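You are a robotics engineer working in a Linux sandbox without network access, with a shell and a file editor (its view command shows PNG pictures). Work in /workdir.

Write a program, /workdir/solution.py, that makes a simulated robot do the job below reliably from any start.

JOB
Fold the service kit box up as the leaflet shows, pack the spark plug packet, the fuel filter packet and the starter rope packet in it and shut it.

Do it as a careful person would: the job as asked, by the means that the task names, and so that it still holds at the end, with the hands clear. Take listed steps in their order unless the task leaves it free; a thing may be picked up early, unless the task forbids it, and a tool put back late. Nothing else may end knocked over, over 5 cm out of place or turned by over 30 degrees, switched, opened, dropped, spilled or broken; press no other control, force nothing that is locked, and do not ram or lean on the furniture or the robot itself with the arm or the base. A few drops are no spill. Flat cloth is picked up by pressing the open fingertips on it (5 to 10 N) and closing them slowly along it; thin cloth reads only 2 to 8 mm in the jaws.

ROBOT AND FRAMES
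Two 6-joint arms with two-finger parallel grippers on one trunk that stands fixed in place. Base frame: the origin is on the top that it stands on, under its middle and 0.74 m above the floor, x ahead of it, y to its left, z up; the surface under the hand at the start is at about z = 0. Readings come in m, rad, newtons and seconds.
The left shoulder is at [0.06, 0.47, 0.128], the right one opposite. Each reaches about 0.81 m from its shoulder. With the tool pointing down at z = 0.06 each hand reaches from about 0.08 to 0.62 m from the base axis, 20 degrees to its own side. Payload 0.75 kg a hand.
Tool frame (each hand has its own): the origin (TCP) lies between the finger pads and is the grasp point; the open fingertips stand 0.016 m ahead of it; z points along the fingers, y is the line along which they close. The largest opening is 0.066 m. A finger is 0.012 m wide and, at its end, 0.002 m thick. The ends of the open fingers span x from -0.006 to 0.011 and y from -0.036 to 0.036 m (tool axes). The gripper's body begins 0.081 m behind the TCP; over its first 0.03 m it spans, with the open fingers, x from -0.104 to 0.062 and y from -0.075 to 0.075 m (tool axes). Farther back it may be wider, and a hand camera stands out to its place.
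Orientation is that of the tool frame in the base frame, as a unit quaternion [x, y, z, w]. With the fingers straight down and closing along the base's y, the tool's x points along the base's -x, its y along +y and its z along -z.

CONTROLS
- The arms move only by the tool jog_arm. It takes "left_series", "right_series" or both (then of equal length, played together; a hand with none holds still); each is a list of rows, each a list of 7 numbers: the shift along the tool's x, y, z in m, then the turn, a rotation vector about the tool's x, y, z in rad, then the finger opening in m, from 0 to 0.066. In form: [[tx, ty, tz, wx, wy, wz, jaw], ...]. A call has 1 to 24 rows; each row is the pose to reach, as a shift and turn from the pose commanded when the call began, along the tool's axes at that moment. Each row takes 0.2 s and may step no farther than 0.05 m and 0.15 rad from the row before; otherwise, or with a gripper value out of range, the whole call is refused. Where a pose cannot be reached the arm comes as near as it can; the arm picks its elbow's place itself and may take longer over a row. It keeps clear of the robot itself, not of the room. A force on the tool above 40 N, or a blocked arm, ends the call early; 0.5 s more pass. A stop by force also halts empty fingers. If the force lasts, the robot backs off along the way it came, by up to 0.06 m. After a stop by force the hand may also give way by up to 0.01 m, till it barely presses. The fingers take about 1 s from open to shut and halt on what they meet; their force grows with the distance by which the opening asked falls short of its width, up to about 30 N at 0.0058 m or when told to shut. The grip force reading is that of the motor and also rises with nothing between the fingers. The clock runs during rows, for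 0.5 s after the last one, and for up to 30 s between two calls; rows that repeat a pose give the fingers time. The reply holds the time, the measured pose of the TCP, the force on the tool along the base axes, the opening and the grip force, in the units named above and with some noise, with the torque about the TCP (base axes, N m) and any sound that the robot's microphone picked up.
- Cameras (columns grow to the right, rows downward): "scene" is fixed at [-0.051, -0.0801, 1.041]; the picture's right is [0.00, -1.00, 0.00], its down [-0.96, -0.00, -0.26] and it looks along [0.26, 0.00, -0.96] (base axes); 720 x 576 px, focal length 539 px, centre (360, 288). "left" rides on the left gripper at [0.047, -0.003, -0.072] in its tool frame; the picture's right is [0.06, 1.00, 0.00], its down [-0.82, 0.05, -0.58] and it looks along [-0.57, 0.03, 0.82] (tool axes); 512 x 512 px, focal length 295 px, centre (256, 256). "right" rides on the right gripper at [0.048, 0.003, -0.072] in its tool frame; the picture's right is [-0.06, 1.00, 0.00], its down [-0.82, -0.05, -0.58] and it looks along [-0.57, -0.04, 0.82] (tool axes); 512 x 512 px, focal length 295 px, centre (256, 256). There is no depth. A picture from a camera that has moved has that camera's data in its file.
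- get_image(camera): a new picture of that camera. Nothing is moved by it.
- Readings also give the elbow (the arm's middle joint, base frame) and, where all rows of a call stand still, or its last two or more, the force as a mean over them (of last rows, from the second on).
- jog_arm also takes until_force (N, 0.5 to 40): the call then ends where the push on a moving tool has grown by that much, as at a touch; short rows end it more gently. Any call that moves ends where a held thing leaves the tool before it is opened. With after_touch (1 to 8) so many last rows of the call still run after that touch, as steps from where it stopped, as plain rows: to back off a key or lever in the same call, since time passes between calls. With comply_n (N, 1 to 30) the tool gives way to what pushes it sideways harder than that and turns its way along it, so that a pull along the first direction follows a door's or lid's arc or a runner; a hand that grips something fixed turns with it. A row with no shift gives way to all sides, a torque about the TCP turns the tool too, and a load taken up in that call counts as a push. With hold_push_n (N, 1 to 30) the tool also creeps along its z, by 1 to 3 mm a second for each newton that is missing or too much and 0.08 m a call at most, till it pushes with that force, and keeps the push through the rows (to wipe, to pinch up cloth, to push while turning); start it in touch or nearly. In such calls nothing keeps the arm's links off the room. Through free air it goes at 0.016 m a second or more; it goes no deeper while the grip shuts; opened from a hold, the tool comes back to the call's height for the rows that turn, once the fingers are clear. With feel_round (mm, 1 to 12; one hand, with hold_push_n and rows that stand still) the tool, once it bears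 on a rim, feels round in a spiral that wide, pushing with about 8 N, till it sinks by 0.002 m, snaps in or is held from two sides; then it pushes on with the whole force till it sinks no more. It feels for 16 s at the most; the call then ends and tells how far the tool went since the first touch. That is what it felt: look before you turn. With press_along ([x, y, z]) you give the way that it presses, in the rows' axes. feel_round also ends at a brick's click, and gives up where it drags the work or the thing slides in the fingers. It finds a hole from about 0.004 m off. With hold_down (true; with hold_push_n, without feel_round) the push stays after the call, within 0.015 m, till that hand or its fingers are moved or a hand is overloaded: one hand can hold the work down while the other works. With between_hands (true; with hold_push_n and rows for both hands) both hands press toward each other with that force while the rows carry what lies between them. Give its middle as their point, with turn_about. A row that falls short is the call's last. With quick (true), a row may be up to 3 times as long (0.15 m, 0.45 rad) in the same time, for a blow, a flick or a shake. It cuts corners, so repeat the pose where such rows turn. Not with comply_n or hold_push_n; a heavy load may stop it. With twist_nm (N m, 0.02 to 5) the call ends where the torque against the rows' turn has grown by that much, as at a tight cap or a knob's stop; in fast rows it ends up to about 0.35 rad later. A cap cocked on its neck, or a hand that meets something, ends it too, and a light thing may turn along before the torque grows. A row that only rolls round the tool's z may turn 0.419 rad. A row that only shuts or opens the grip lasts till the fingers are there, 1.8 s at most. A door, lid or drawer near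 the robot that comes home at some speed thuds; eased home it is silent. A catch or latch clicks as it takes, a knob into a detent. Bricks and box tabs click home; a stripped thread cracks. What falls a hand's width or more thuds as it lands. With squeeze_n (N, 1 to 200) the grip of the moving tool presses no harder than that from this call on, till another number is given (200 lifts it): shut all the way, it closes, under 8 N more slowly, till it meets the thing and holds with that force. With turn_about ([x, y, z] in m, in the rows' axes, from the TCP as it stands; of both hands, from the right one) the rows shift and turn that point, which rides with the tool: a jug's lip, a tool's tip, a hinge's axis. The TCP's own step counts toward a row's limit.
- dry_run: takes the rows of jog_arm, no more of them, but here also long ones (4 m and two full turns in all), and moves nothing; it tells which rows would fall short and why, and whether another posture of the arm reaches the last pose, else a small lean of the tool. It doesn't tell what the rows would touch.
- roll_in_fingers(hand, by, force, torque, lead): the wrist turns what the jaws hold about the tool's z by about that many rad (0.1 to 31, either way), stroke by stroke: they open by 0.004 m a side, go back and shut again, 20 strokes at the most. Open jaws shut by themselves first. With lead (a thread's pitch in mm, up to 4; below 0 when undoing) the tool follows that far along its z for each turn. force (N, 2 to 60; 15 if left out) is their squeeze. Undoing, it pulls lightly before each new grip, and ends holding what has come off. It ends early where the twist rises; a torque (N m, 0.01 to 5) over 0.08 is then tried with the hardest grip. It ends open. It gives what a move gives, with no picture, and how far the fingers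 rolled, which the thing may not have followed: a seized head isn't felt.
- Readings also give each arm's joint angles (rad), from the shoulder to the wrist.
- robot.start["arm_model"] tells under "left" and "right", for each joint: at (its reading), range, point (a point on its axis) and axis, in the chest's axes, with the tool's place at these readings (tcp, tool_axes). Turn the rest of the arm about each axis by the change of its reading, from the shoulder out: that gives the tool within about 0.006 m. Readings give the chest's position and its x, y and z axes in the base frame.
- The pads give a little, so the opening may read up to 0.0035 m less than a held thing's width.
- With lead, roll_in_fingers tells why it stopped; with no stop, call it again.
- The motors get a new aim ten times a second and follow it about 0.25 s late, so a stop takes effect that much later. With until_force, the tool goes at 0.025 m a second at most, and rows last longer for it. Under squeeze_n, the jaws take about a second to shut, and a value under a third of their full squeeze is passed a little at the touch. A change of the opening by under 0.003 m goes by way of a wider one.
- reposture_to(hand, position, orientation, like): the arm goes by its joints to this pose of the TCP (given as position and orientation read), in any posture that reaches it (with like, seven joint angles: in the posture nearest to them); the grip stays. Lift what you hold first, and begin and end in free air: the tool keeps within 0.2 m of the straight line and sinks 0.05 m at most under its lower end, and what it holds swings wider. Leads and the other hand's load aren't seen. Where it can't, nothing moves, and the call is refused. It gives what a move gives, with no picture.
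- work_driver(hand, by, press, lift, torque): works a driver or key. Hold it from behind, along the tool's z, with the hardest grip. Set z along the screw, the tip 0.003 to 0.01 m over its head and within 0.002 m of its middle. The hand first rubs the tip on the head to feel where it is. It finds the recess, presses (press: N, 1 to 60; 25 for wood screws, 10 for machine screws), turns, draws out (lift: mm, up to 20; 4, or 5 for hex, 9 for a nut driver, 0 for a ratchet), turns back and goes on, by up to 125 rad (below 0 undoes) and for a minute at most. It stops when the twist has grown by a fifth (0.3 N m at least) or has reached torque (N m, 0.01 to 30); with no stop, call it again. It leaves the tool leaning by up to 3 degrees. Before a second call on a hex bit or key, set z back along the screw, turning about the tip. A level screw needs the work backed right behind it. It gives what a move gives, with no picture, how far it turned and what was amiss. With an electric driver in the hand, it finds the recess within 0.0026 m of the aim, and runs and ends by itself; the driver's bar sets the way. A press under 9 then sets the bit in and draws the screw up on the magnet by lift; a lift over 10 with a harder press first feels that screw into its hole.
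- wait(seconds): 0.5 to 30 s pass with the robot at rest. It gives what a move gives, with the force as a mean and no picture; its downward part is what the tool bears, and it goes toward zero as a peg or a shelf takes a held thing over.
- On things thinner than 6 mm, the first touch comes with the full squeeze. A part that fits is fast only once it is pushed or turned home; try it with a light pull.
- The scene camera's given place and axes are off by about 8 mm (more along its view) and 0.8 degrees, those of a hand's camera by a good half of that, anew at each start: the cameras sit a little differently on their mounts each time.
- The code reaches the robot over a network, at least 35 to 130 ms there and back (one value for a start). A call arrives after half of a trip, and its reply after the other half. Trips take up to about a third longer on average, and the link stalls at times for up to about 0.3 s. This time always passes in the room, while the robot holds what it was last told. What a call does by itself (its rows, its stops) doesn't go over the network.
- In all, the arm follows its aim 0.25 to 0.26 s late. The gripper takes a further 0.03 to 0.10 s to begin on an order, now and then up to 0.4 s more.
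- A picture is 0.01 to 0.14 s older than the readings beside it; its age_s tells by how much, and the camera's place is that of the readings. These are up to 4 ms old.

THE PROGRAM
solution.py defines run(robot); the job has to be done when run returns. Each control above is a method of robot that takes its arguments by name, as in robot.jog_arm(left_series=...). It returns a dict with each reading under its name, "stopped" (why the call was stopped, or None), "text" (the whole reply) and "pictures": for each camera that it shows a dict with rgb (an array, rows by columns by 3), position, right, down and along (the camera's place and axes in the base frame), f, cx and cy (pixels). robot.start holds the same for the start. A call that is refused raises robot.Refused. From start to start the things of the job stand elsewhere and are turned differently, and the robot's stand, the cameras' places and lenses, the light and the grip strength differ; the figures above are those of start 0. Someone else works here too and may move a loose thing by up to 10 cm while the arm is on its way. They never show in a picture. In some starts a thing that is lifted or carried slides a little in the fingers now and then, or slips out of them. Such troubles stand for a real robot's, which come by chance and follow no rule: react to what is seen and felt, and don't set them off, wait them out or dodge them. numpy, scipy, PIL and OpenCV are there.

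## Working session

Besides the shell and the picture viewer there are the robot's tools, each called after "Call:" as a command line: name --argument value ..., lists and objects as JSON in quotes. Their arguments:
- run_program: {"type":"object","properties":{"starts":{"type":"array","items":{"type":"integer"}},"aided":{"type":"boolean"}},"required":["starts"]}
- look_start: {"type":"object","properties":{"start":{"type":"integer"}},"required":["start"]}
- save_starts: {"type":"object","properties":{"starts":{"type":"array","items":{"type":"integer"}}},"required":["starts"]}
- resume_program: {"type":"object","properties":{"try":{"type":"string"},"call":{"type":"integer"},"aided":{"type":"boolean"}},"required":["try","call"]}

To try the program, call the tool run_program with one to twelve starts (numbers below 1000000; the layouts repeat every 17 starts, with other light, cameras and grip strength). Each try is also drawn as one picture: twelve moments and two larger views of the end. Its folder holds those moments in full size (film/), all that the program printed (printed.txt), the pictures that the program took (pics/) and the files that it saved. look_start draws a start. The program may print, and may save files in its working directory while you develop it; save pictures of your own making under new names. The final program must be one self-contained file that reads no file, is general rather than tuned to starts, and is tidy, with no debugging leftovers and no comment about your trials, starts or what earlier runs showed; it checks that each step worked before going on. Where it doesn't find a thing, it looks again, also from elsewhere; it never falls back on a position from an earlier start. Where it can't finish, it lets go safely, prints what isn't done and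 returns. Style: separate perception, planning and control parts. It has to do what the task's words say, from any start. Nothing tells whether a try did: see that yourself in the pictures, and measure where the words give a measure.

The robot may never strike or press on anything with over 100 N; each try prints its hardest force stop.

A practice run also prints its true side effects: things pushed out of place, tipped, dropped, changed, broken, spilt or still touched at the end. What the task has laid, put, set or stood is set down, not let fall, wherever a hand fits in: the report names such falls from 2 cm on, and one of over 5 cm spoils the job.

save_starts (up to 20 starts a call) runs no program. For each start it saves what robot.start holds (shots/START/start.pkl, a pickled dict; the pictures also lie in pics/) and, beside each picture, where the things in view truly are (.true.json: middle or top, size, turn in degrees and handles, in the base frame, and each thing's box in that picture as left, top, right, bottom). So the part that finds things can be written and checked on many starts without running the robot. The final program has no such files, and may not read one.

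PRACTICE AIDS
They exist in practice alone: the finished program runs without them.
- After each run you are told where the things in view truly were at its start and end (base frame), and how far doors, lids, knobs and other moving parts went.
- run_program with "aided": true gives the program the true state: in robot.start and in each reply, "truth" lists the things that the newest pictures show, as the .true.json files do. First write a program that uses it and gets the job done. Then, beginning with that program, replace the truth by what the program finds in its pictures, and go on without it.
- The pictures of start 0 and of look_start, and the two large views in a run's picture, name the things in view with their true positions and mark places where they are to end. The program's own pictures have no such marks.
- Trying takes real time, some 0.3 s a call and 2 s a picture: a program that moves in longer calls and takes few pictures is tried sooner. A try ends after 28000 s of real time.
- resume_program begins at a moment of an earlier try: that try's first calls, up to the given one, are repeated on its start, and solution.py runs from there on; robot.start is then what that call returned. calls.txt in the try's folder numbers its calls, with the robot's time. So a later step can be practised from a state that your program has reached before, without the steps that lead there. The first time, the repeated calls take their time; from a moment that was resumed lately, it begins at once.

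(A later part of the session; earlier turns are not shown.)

View /workdir/v/m.png

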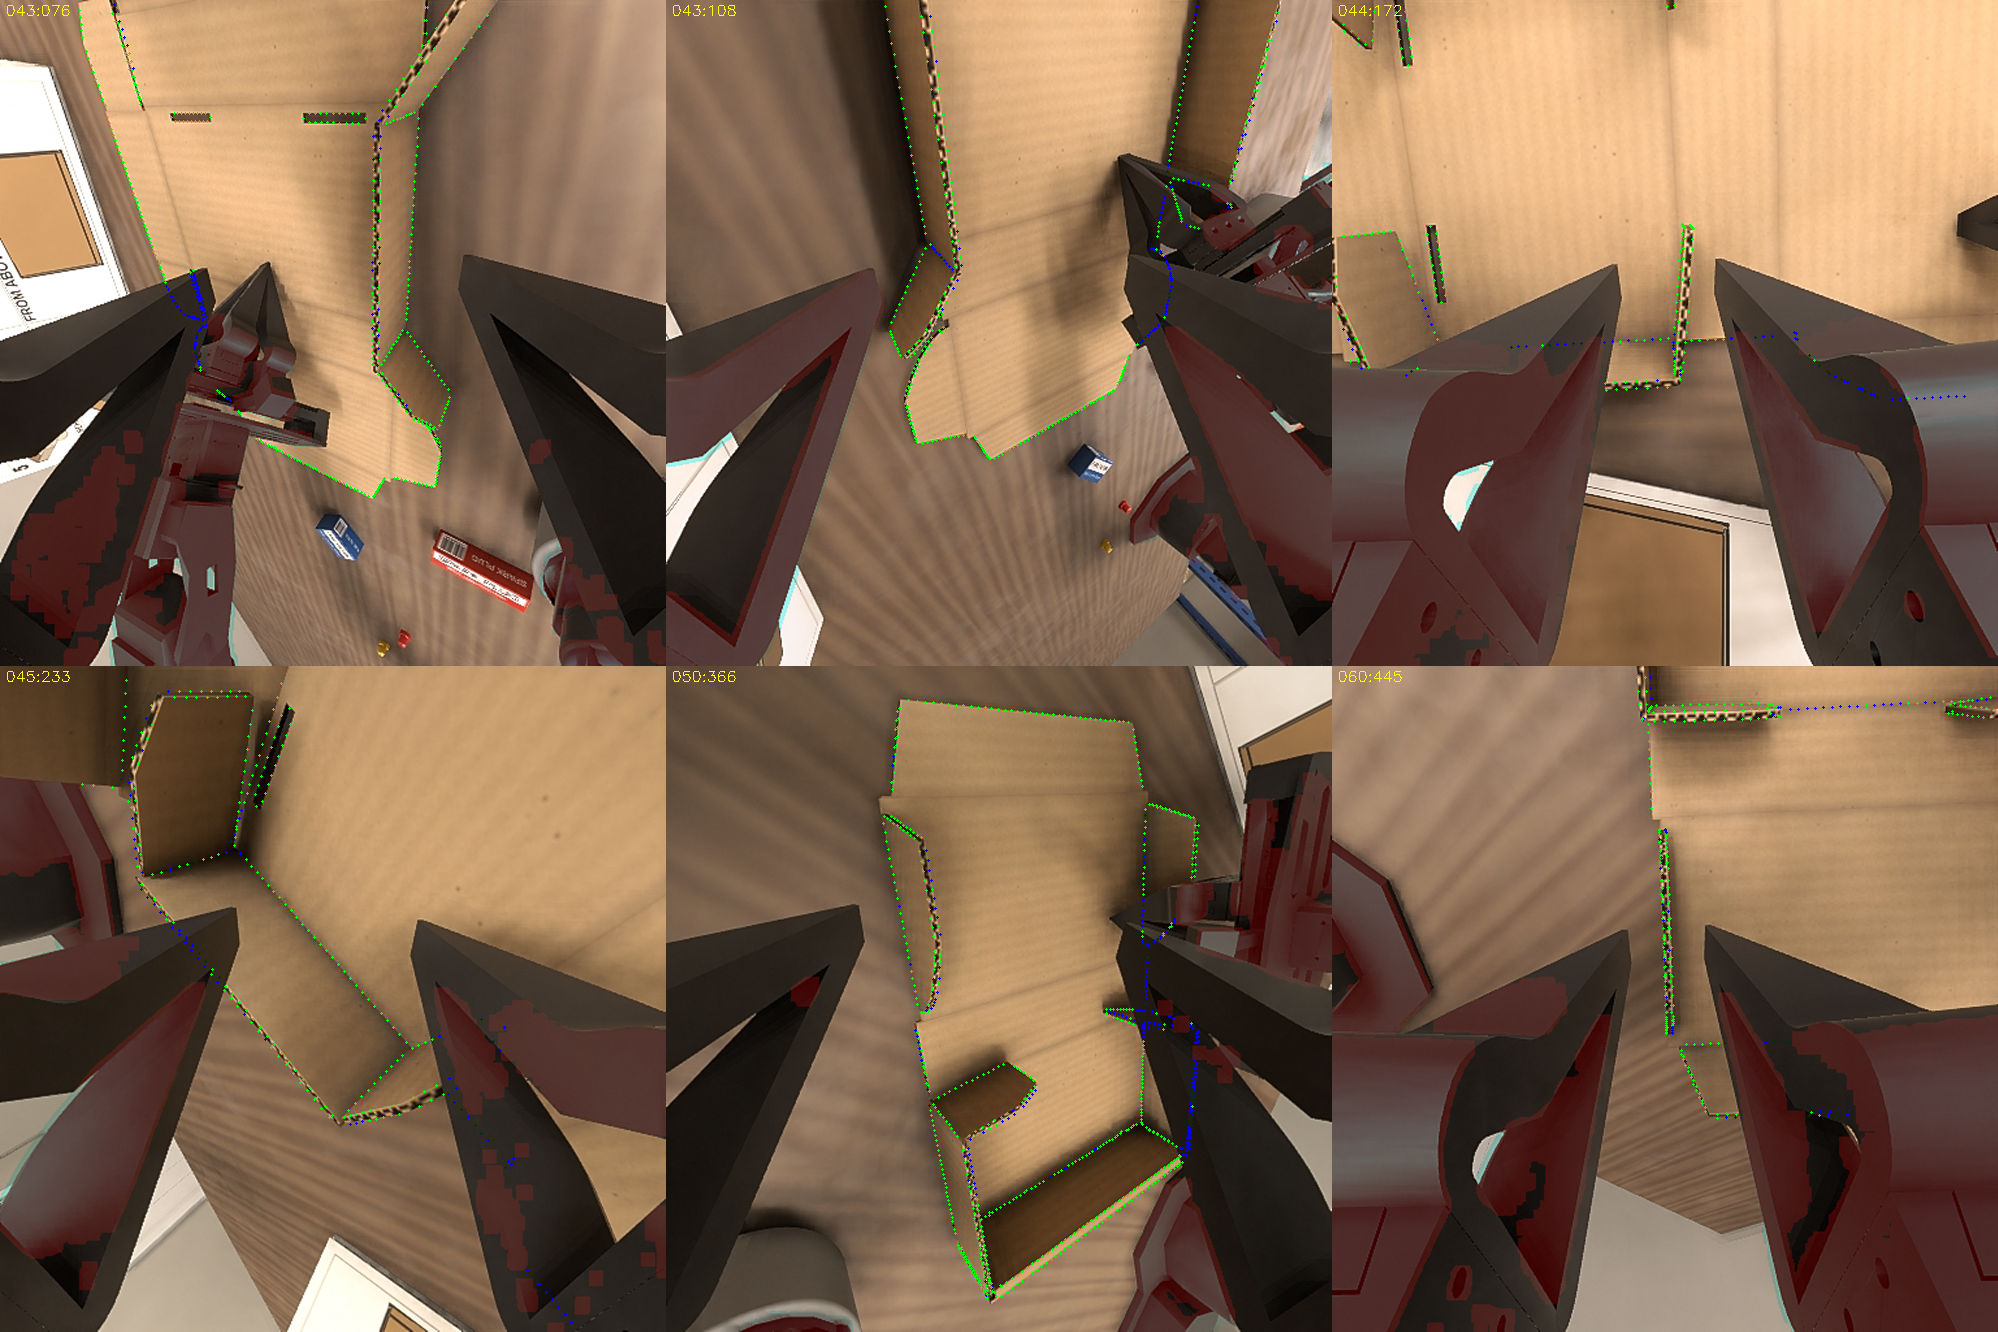

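```bash
cd /workdir; ls; wc -l src/*.py dev/*.py
```

```text
build.sh
dev
geo.py
pics
runs
shots
solution.py
src
start0
v
   403 src/10_geometry.py
   352 src/20_perception.py
   312 src/30_strokes.py
   310 src/40_planner.py
   196 src/50_servo.py
   159 src/60_job.py
    68 dev/ba.py
     8 dev/bx.py
    28 dev/cal.py
    16 dev/cg.py
  1732 dev/core.py
   151 dev/ex.py
    17 dev/f2.py
    16 dev/fing.py
    14 dev/fr.py
    47 dev/h.py
     9 dev/hist.py
    21 dev/kfit.py
    18 dev/kfit2.py
     8 dev/kfit3.py
    24 dev/kfit4.py
    30 dev/kin0.py
    27 dev/kp.py
     9 dev/kp2.py
    12 dev/lg.py
    61 dev/lib0.py
     9 dev/mont.py
    19 dev/o.py
    30 dev/ov.py
    17 dev/t_est.py
    19 dev/t_plan.py
    10 dev/t_plan2.py
    11 dev/vv.py
    44 dev/w.py
    11 dev/x.py
  4218 total
```

```bash
cd /workdir; cat src/10_geometry.py
```

```text
import functools
import itertools
import re
from collections import namedtuple

import cv2
import numpy as np
from scipy.sparse import csgraph, csr_matrix
from scipy.spatial.distance import cdist
from scipy.spatial.transform import Rotation

# ======================================================================================
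# Geometry: poses (4 x 4 matrices), the arms and the carton
# ======================================================================================

EX, EY, EZ = np.eye(3)
HANDS = ("left", "right")
OTHER = {"left": "right", "right": "left"}
DEG = np.pi / 180


def unit(v):
    v = np.asarray(v, float)
    return v / np.maximum(np.linalg.norm(v, axis=-1, keepdims=True), 1e-12)


def rotation(vector):
    angle = max(float(np.dot(vector, vector)) ** 0.5, 1e-12)
    x, y, z = np.divide(vector, angle)
    K = np.array([[0, -z, y], [z, 0, -x], [-y, x, 0]])
    return np.eye(3) + np.sin(angle) * K + (1 - np.cos(angle)) * K @ K


def rotation_vector(matrix):
    return Rotation.from_matrix(matrix).as_rotvec()


def pose(position=(0, 0, 0), axes=np.eye(3)):
    T = np.eye(4)
    T[:3, :3], T[:3, 3] = axes, position
    return T


def inverse(T):
    return pose(-T[:3, :3].T @ T[:3, 3], T[:3, :3].T)


def transform(T, points):
    return np.asarray(points, float) @ T[:3, :3].T + T[:3, 3]


def _about(axis, angle):
    c, s = np.cos(angle), np.sin(angle)
    i, j = (axis + 1) % 3, (axis + 2) % 3
    R = np.zeros(np.shape(angle) + (3, 3))
    R[..., axis, axis] = 1
    R[..., i, i] = R[..., j, j] = c
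    R[..., j, i], R[..., i, j] = s, -s
    return R


def table_pose(x, y, yaw):
    T = np.zeros(np.shape(yaw) + (4, 4))
    T[..., :3, :3], T[..., 0, 3], T[..., 1, 3], T[..., 3, 3] = _about(2, yaw), x, y, 1
    return T


def table_place(T):
    return np.array([T[0, 3], T[1, 3], np.arctan2(T[1, 0], T[0, 0])])


def raised(T, height):
    return pose(height * EZ) @ T


def withdrawn(T, distance):
    return T @ pose(-distance * EZ)


def turn_about(point, vector):
    R = rotation(vector)
    return pose(point - R @ point, R)


def tool_axes(pointing, closing):
    """Tool orientation from the way the fingers point and the line along which they close."""
    z = unit(pointing)
    y = unit(closing - z * (z @ closing))
    return np.column_stack([np.cross(y, z), y, z])


def blend(A, B, t):
    turn = rotation_vector(A[:3, :3].T @ B[:3, :3])
    return pose(A[:3, 3] + t * (B[:3, 3] - A[:3, 3]), A[:3, :3] @ rotation(t * turn))


def wrap(angle):
    return (angle + np.pi) % (2 * np.pi) - np.pi


# ---- arms ----------------------------------------------------------------------------

SHOULDER = {"left": np.array([0.06, 0.47, 0.128]), "right": np.array([0.06, -0.47, 0.128])}
SENSE = {"left": -1.0, "right": 1.0}
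UPPER_ARM, FOREARM, HAND_LENGTH, ELBOW_SET = 0.3059, 0.3, 0.2, 0.1962
JOINT_LOW = np.array([-2.9, -1.7, 0.35, -2.0, 0.3, -2.95])
JOINT_HIGH = np.array([2.9, 1.14, 3.0, 2.0, 2.1, 2.95])
JOINT_STIFFNESS = np.array([155, 260, 230, 55, 62, 30.0])      # N m per rad
JOINT_FRICTION = np.array([0.15, 2.6, 2.0, 0.1, 0.2, 0.05])     # N m, as it shows in the force reading
JAW_OPEN = 0.066
TIP = np.array([0.0035, 0.0, 0.0155])      # middle of the shut fingertips in the tool frame
NO_FORCE = np.zeros(3)

Waypoint = namedtuple("Waypoint", "pose jaw force", defaults=(None, NO_FORCE))


def arm_chain(hand, q):
    """Tool poses, elbows and wrists for joint angles q (..., 6)."""
    q, s = np.asarray(q, float), SENSE[hand]
    waist = _about(2, s * q[..., 0])
    elbow = SHOULDER[hand] + UPPER_ARM * (waist @ _about(1, q[..., 1] + ELBOW_SET))[..., 2]
    forearm = waist @ _about(1, q[..., 1] + q[..., 2])
    wrist = elbow + FOREARM * forearm[..., 2]
    R = forearm @ _about(2, s * q[..., 3]) @ _about(1, q[..., 4]) @ _about(2, s * q[..., 5])
    T = np.zeros(q.shape[:-1] + (4, 4))
    T[..., :3, :3], T[..., :3, 3], T[..., 3, 3] = R, wrist + HAND_LENGTH * R[..., 2], 1
    return T, elbow, wrist


def forward(hand, q):
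    return arm_chain(hand, q)[0]


def solve_joints(hand, T):
    """Joint angles (elbow up, wrist bent forward) for tool poses T (..., 4, 4); a pose out of
    reach gives the stretched arm, which lies outside the joint limits."""
    s, R = SENSE[hand], T[..., :3, :3]
    d = T[..., :3, 3] - HAND_LENGTH * R[..., 2] - SHOULDER[hand]
    yaw = np.arctan2(d[..., 1], d[..., 0])
    cos = np.clip(((d * d).sum(-1) - UPPER_ARM ** 2 - FOREARM ** 2) / (2 * UPPER_ARM * FOREARM), -1, 1)
    bend = np.arccos(cos)
    lift = (np.arctan2(np.hypot(d[..., 0], d[..., 1]), d[..., 2])
            - np.arctan2(FOREARM * np.sin(bend), UPPER_ARM + FOREARM * cos))
    M = np.swapaxes(_about(2, yaw) @ _about(1, lift + bend), -1, -2) @ R
    return np.stack([s * yaw, lift - ELBOW_SET, bend + ELBOW_SET, s * np.arctan2(M[..., 1, 2], M[..., 0, 2]),
                     np.arccos(np.clip(M[..., 2, 2], -1, 1)), s * np.arctan2(M[..., 2, 1], -M[..., 2, 0])], -1)


def joint_margin(q):
    return np.minimum(q - JOINT_LOW, JOINT_HIGH - q).min(-1)


def joint_axes(hand, q):
    """Direction of each joint's axis and a point on it."""
    (T, elbow, wrist), s = arm_chain(hand, q), SENSE[hand]
    waist = _about(2, s * q[0])
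    forearm = waist @ _about(1, q[1] + q[2])
    axes = [s * EZ, waist[:, 1], waist[:, 1], s * forearm[:, 2], (forearm @ _about(2, s * q[3]))[:, 1], s * T[:3, 2]]
    return np.array(axes), np.array([SHOULDER[hand], SHOULDER[hand], elbow, wrist, wrist, wrist])


def gravity_torque(hand, q):
    (T, elbow, wrist), (axes, points) = arm_chain(hand, q), joint_axes(hand, q)
    links = [(0.8, 0.35 * SHOULDER[hand] + 0.65 * elbow, 2), (0.75, 0.4 * elbow + 0.6 * wrist, 3),
             (0.65, wrist + T[:3, :3] @ [-0.01, 0, 0.085], 6)]
    torque = np.zeros(6)
    for mass, centre, n in links:
        torque[:n] += (np.cross(centre - points[:n], -9.81 * mass * EZ) * axes[:n]).sum(1)
    return torque


def joint_yield(hand, q, force):
    """How far the joints give way when the fingertips exert force."""
    axes, points = joint_axes(hand, q)
    return np.cross(axes, transform(forward(hand, q), TIP) - points) @ force / JOINT_STIFFNESS


def bracing(force):
    """The force of the hand that holds the carton down while the other exerts force; the table's friction helps it."""
    return np.r_[-0.6 * force[:2], -16.0 - 0.6 * max(force[2], 0)]


def friction_force(hand, q, heading):
    """What the joints' friction adds to the force that the arm believes it exerts."""
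    axes, points = joint_axes(hand, q)
    return np.linalg.solve(np.hstack([np.cross(axes, forward(hand, q)[:3, 3] - points), axes]), JOINT_FRICTION * heading)[:3]


def push_reading(hand, q, force):
    """About what the arm reads while it builds up force against the friction of its shoulder and elbow; q is (..., 6)."""
    T, elbow, wrist = arm_chain(hand, q)
    axis = unit(np.cross(EZ, wrist - SHOULDER[hand]))
    a, b = (JOINT_FRICTION[j] * np.sign((np.cross(axis, T[..., :3, 3] - joint) * force).sum(-1, keepdims=True))
            for j, joint in ((1, SHOULDER[hand]), (2, elbow)))
    friction = (a * (wrist - elbow) - b * (wrist - SHOULDER[hand])) / (UPPER_ARM * FOREARM * np.sin(q[..., 2:3] - ELBOW_SET) + 1e-6)
    return np.linalg.norm(force + friction, axis=-1)


def fingertip(side, jaw):
    """Middle of one fingertip's inner edge in the tool frame; side 0 gives the point between both."""
    return TIP + side * jaw / 2 * EY


def tool_at(point, axes, tool_point=TIP):
    """The tool pose that puts tool_point on point."""
    return pose(np.asarray(point, float) - axes @ tool_point, axes)


# Balls that enclose the robot: x, y, z in the tool frame and radius, in mm.
_FINGER = np.array([(3.5, 2, 10, 5.5), (3.5, 3.5, 0, 8), (3.5, 6, -15, 11), (3.5, 9, -34, 15), (3.5, 13, -55, 19),
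                    (0, 21, -72, 20)])
_PALM = np.array([(0, y, -93, 29) for y in (-50, -25, 0, 25, 50)]
                 + [(47, 0, -72, 22), (-82, 0, -108, 31), (-48, 0, -112, 28), (0, 0, -130, 36), (0, 0, -168, 36), (0, 0, -200, 40)])
GRIPPER_BALLS = np.vstack([np.stack([_FINGER, _FINGER * [1, -1, 1, 1]], 1).reshape(-1, 4), _PALM]) / 1000
JAW_TRAVEL = np.outer([0.5, -0.5] * len(_FINGER) + [0] * len(_PALM), EY)
ABOVE_TIPS, ABOVE_FINGERS = slice(4, None), slice(2 * len(_FINGER), None)


def balls_of(centres, radius):
    return np.concatenate([centres, np.broadcast_to(radius, np.shape(centres)[:-1])[..., None]], -1)


def gripper_balls(T, jaw):
    local = GRIPPER_BALLS[:, :3] + np.asarray(jaw, float)[..., None, None] * JAW_TRAVEL
    return balls_of(local @ np.swapaxes(T[..., :3, :3], -1, -2) + T[..., None, :3, 3], GRIPPER_BALLS[:, 3])


def arm_balls(hand, q, jaw):
    T, elbow, wrist = arm_chain(hand, q)
    links = [wrist + t * (elbow - wrist) for t in (0.17, 0.34, 0.5, 0.67, 0.84, 1)]
    links += [elbow + t * (SHOULDER[hand] - elbow) for t in (0.2, 0.4)]
    return np.concatenate([gripper_balls(T, jaw), balls_of(np.stack(links, -2), 0.045)], -2)


def gap_between(balls, others):
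    """Least gap between each group of balls (..., n, 4) and the others (m, 4)."""
    others = np.reshape(others, (-1, 4))
    if not len(others):
        return np.ones(balls.shape[:-2])
    parts = np.array_split(balls.reshape(-1, 4), 1 + balls.size * len(others) // 4000000)
    gaps = np.concatenate([(cdist(part[:, :3], others[:, :3]) - others[:, 3]).min(1) - part[:, 3] for part in parts])
    return gaps.reshape(balls.shape[:-1]).min(-1)


# ---- carton --------------------------------------------------------------------------
# Carton frame: origin on the table under the middle of the floor, x across, y towards the lid.

CARD = 0.003
HALF_WIDTH, HALF_DEPTH, RIM = 0.0965, 0.0616, 0.050
EAR_HINGE, WING_HINGE, LID_HINGE, FLAP_HINGE = 0.0584, 0.092, 0.1085, 0.2216

Panel = namedtuple("Panel", "parent hinge outward outline cut")


def _panel(parent, hinge, outward, corners, creases, mirror=1):
    """corners run anticlockwise, in mm on the flat blank; creases numbers the sides that are not cut."""
    outline = np.array(corners, float) * [mirror, 1] / 1000
    cut = [(outline[i], outline[(i + 1) % len(outline)])[::mirror] for i in range(len(outline)) if i not in creases]
    return Panel(parent, np.array([hinge[0] * mirror, hinge[1], CARD / 2]),
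                 np.array([outward[0] * mirror, outward[1], 0.0]), outline[::mirror], cut)


def _both_halves(corners):
    return corners + [(-x, y) for x, y in corners[::-1]]


def _blank():
    floor = _panel(None, (0, 0), (0, 1), _both_halves([(96.5, -61.6), (96.5, 61.6)]), range(4))
    for x0, x1 in ((0.035, 0.0715), (-0.0715, -0.035)):
        slot = np.array([(x0, -0.0528), (x1, -0.0528), (x1, -0.0571), (x0, -0.0571)])
        floor.cut.extend(zip(slot, np.roll(slot, -1, 0)))
    panels = {
        "floor": floor,
        "front wall": _panel("floor", (0, -HALF_DEPTH), (0, -1), _both_halves([(98.2, -109.2), (98.2, -61.6)]), (1, 3)),
        "wall top": _panel("front wall", (0, -0.1087), (0, -1), _both_halves([(93.9, -115.6), (94.3, -109.2)]), (1, 3)),
        "inner wall": _panel("wall top", (0, -0.1156), (0, -1), _both_halves(
            [(36.2, -160.8), (37.2, -163.8), (69.4, -163.8), (70.4, -160.8), (91.2, -160.8), (93.9, -115.6)]), (5,)),
        "back wall": _panel("floor", (0, HALF_DEPTH), (0, 1), _both_halves([(96.9, 61.6), (96.9, 108.5)]), (1, 3)),
        "lid": _panel("back wall", (0, LID_HINGE), (0, 1), _both_halves([(93, 108.5), (93, 222.5)]), range(4)),
        "flap": _panel("lid", (0, FLAP_HINGE), (0, 1), _both_halves([(87.5, 222.5), (75.9, 261.8)]), (3,)),
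    }
    for name, s in (("left", -1), ("right", 1)):
        side = name + " side"
        panels[side] = _panel("floor", (HALF_WIDTH, 0), (1, 0),
                              [(96.5, -58.4), (143.9, -58.4), (143.9, 58.4), (96.5, 58.4)], (0, 2, 3), s)
        panels[name + " front ear"] = _panel(
            side, (0.121, -EAR_HINGE), (0, -1),
            [(99.9, -58.4), (99.9, -118.3), (131.9, -118.3), (142, -98.2), (142, -58.4)], (4,), s)
        panels[name + " back ear"] = _panel(
            side, (0.121, EAR_HINGE), (0, 1), [(99.9, 58.4), (142, 58.4), (142, 93.3), (132, 113.4), (99.9, 113.4)], (0,), s)
        panels[name + " wing"] = _panel(
            "lid", (WING_HINGE, 0.165), (1, 0), [(93, 115.5), (102.5, 117.7), (114.8, 129.4), (123.8, 143.3),
                                                 (131.5, 158.6), (131.5, 200.9), (93, 216)], (6,), s)
    return panels


PANELS = _blank()
FLAT = {name: 0.0 for name in PANELS}
HINGE_AXES = {name: np.cross(panel.outward, EZ) for name, panel in PANELS.items()}


def panel_pose(angles, name):
    """The pose that takes a panel's points from the flat blank to their folded places."""
    panel = PANELS[name]
    if panel.parent is None:
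        return np.eye(4)
    return panel_pose(angles, panel.parent) @ turn_about(panel.hinge, angles[name] * HINGE_AXES[name])


def panel_poses(angles):
    poses = {"floor": np.eye(4)}
    for name, panel in list(PANELS.items())[1:]:
        poses[name] = poses[panel.parent] @ turn_about(panel.hinge, angles[name] * HINGE_AXES[name])
    return poses


def family(name):
    """A panel and all that hang on it."""
    return {name}.union(*(family(child) for child, panel in PANELS.items() if panel.parent == name))


NUMBERS = {name: number for number, name in enumerate(PANELS)}
CARRIES = np.array([[part in family(name) and name != "floor" for part in PANELS] for name in PANELS])


def folded(name, fold):
    """The angles that make up a fold. The narrow wall top and the inner wall go together, under the latter's name;
    the lower of their creases takes the fold first."""
    if name != "inner wall":
        return {name: fold}
    lower = min(max(fold / 2, fold - 20 * DEG), 90 * DEG)
    return {"wall top": lower, "inner wall": fold - lower}


def fold_of(angles, name):
    return sum(angles[part] for part in folded(name, 0))


def inside_outline(outline, points):
    """Which of the points (..., 2) lie in the polygon."""
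    a, b = outline, np.roll(outline, -1, 0)
    x, y = points[..., 0, None], points[..., 1, None]
    crossing = a[:, 0] + (y - a[:, 1]) * (b[:, 0] - a[:, 0]) / np.where(b[:, 1] == a[:, 1], 1, b[:, 1] - a[:, 1])
    return (((a[:, 1] > y) != (b[:, 1] > y)) & (x < crossing)).sum(-1) % 2 == 1


def along_segments(segments, spacing):
    """Evenly spread points on line segments, with the direction of the segment at each."""
    points, directions = [], []
    for a, b in segments:
        n = max(1, int(np.linalg.norm(b - a) / spacing))
        points.append(a + np.outer(np.arange(1, n + 1) / (n + 1), b - a))
        directions.append(np.tile(unit(b - a), (n, 1)))
    return np.vstack(points), np.vstack(directions)


def lifted(points, z):
    return np.concatenate([points, np.full(np.shape(points)[:-1] + (1,), z)], -1)


def _face_points(outline, spacing):
    low, high = outline.min(0), outline.max(0)
    counts = np.maximum(np.round((high - low) / spacing), 1).astype(int)
    grid = np.stack(np.meshgrid(*[(np.arange(n) + 0.5) / n for n in counts]), -1).reshape(-1, 2)
    points = low + grid * (high - low)
    return points[inside_outline(outline, points)]


FACE_POINTS = {name: _face_points(panel.outline, 0.012) for name, panel in PANELS.items()}
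RIM_POINTS = {name: np.vstack([panel.outline, along_segments(zip(panel.outline, np.roll(panel.outline, -1, 0)), 0.012)[0]])
              for name, panel in PANELS.items()}


def carton_balls(angles, names=PANELS, table=np.eye(4)):
    """Small balls all over those parts of the named panels that stand above the table."""
    poses = panel_poses(angles)
    points = np.vstack([np.zeros((0, 3))] + [transform(poses[name], lifted(np.vstack([RIM_POINTS[name], FACE_POINTS[name]]), CARD / 2))
                                             for name in names])
    return balls_of(transform(table, points[points[:, 2] > 2 * CARD]), CARD / 2)


def carton_rim(angles):
    poses = panel_poses(angles)
    return np.vstack([transform(poses[name], lifted(RIM_POINTS[name], CARD / 2)) for name in PANELS])


# A crease is a spring up to its elastic range. Beyond, it folds under a steady moment and keeps part of the fold.
CREASE_MOMENT, CREASE_RANGE, CREASE_SET = 1.8, 14.5 * DEG, 0.585      # the moment in N m per m of crease


def rest_after(fold):
    return max(0.0, CREASE_SET * (fold - CREASE_RANGE))


def crease_moment(name, angle, rest):
    length, farthest = np.ptp(PANELS[name].outline @ HINGE_AXES[name][:2]), CREASE_RANGE + max(rest, 0) / CREASE_SET
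    return CREASE_MOMENT * length * np.clip((angle - rest) / (farthest - rest), -1, 1)


# ---- other things --------------------------------------------------------------------

PACKETS = {"starter rope": (0.056, 0.046, 0.018), "fuel filter": (0.046, 0.030, 0.020), "spark plug": (0.075, 0.022, 0.020)}
LEAFLET = (0.420, 0.193, 0.265)      # a board that leans back along its own y
```

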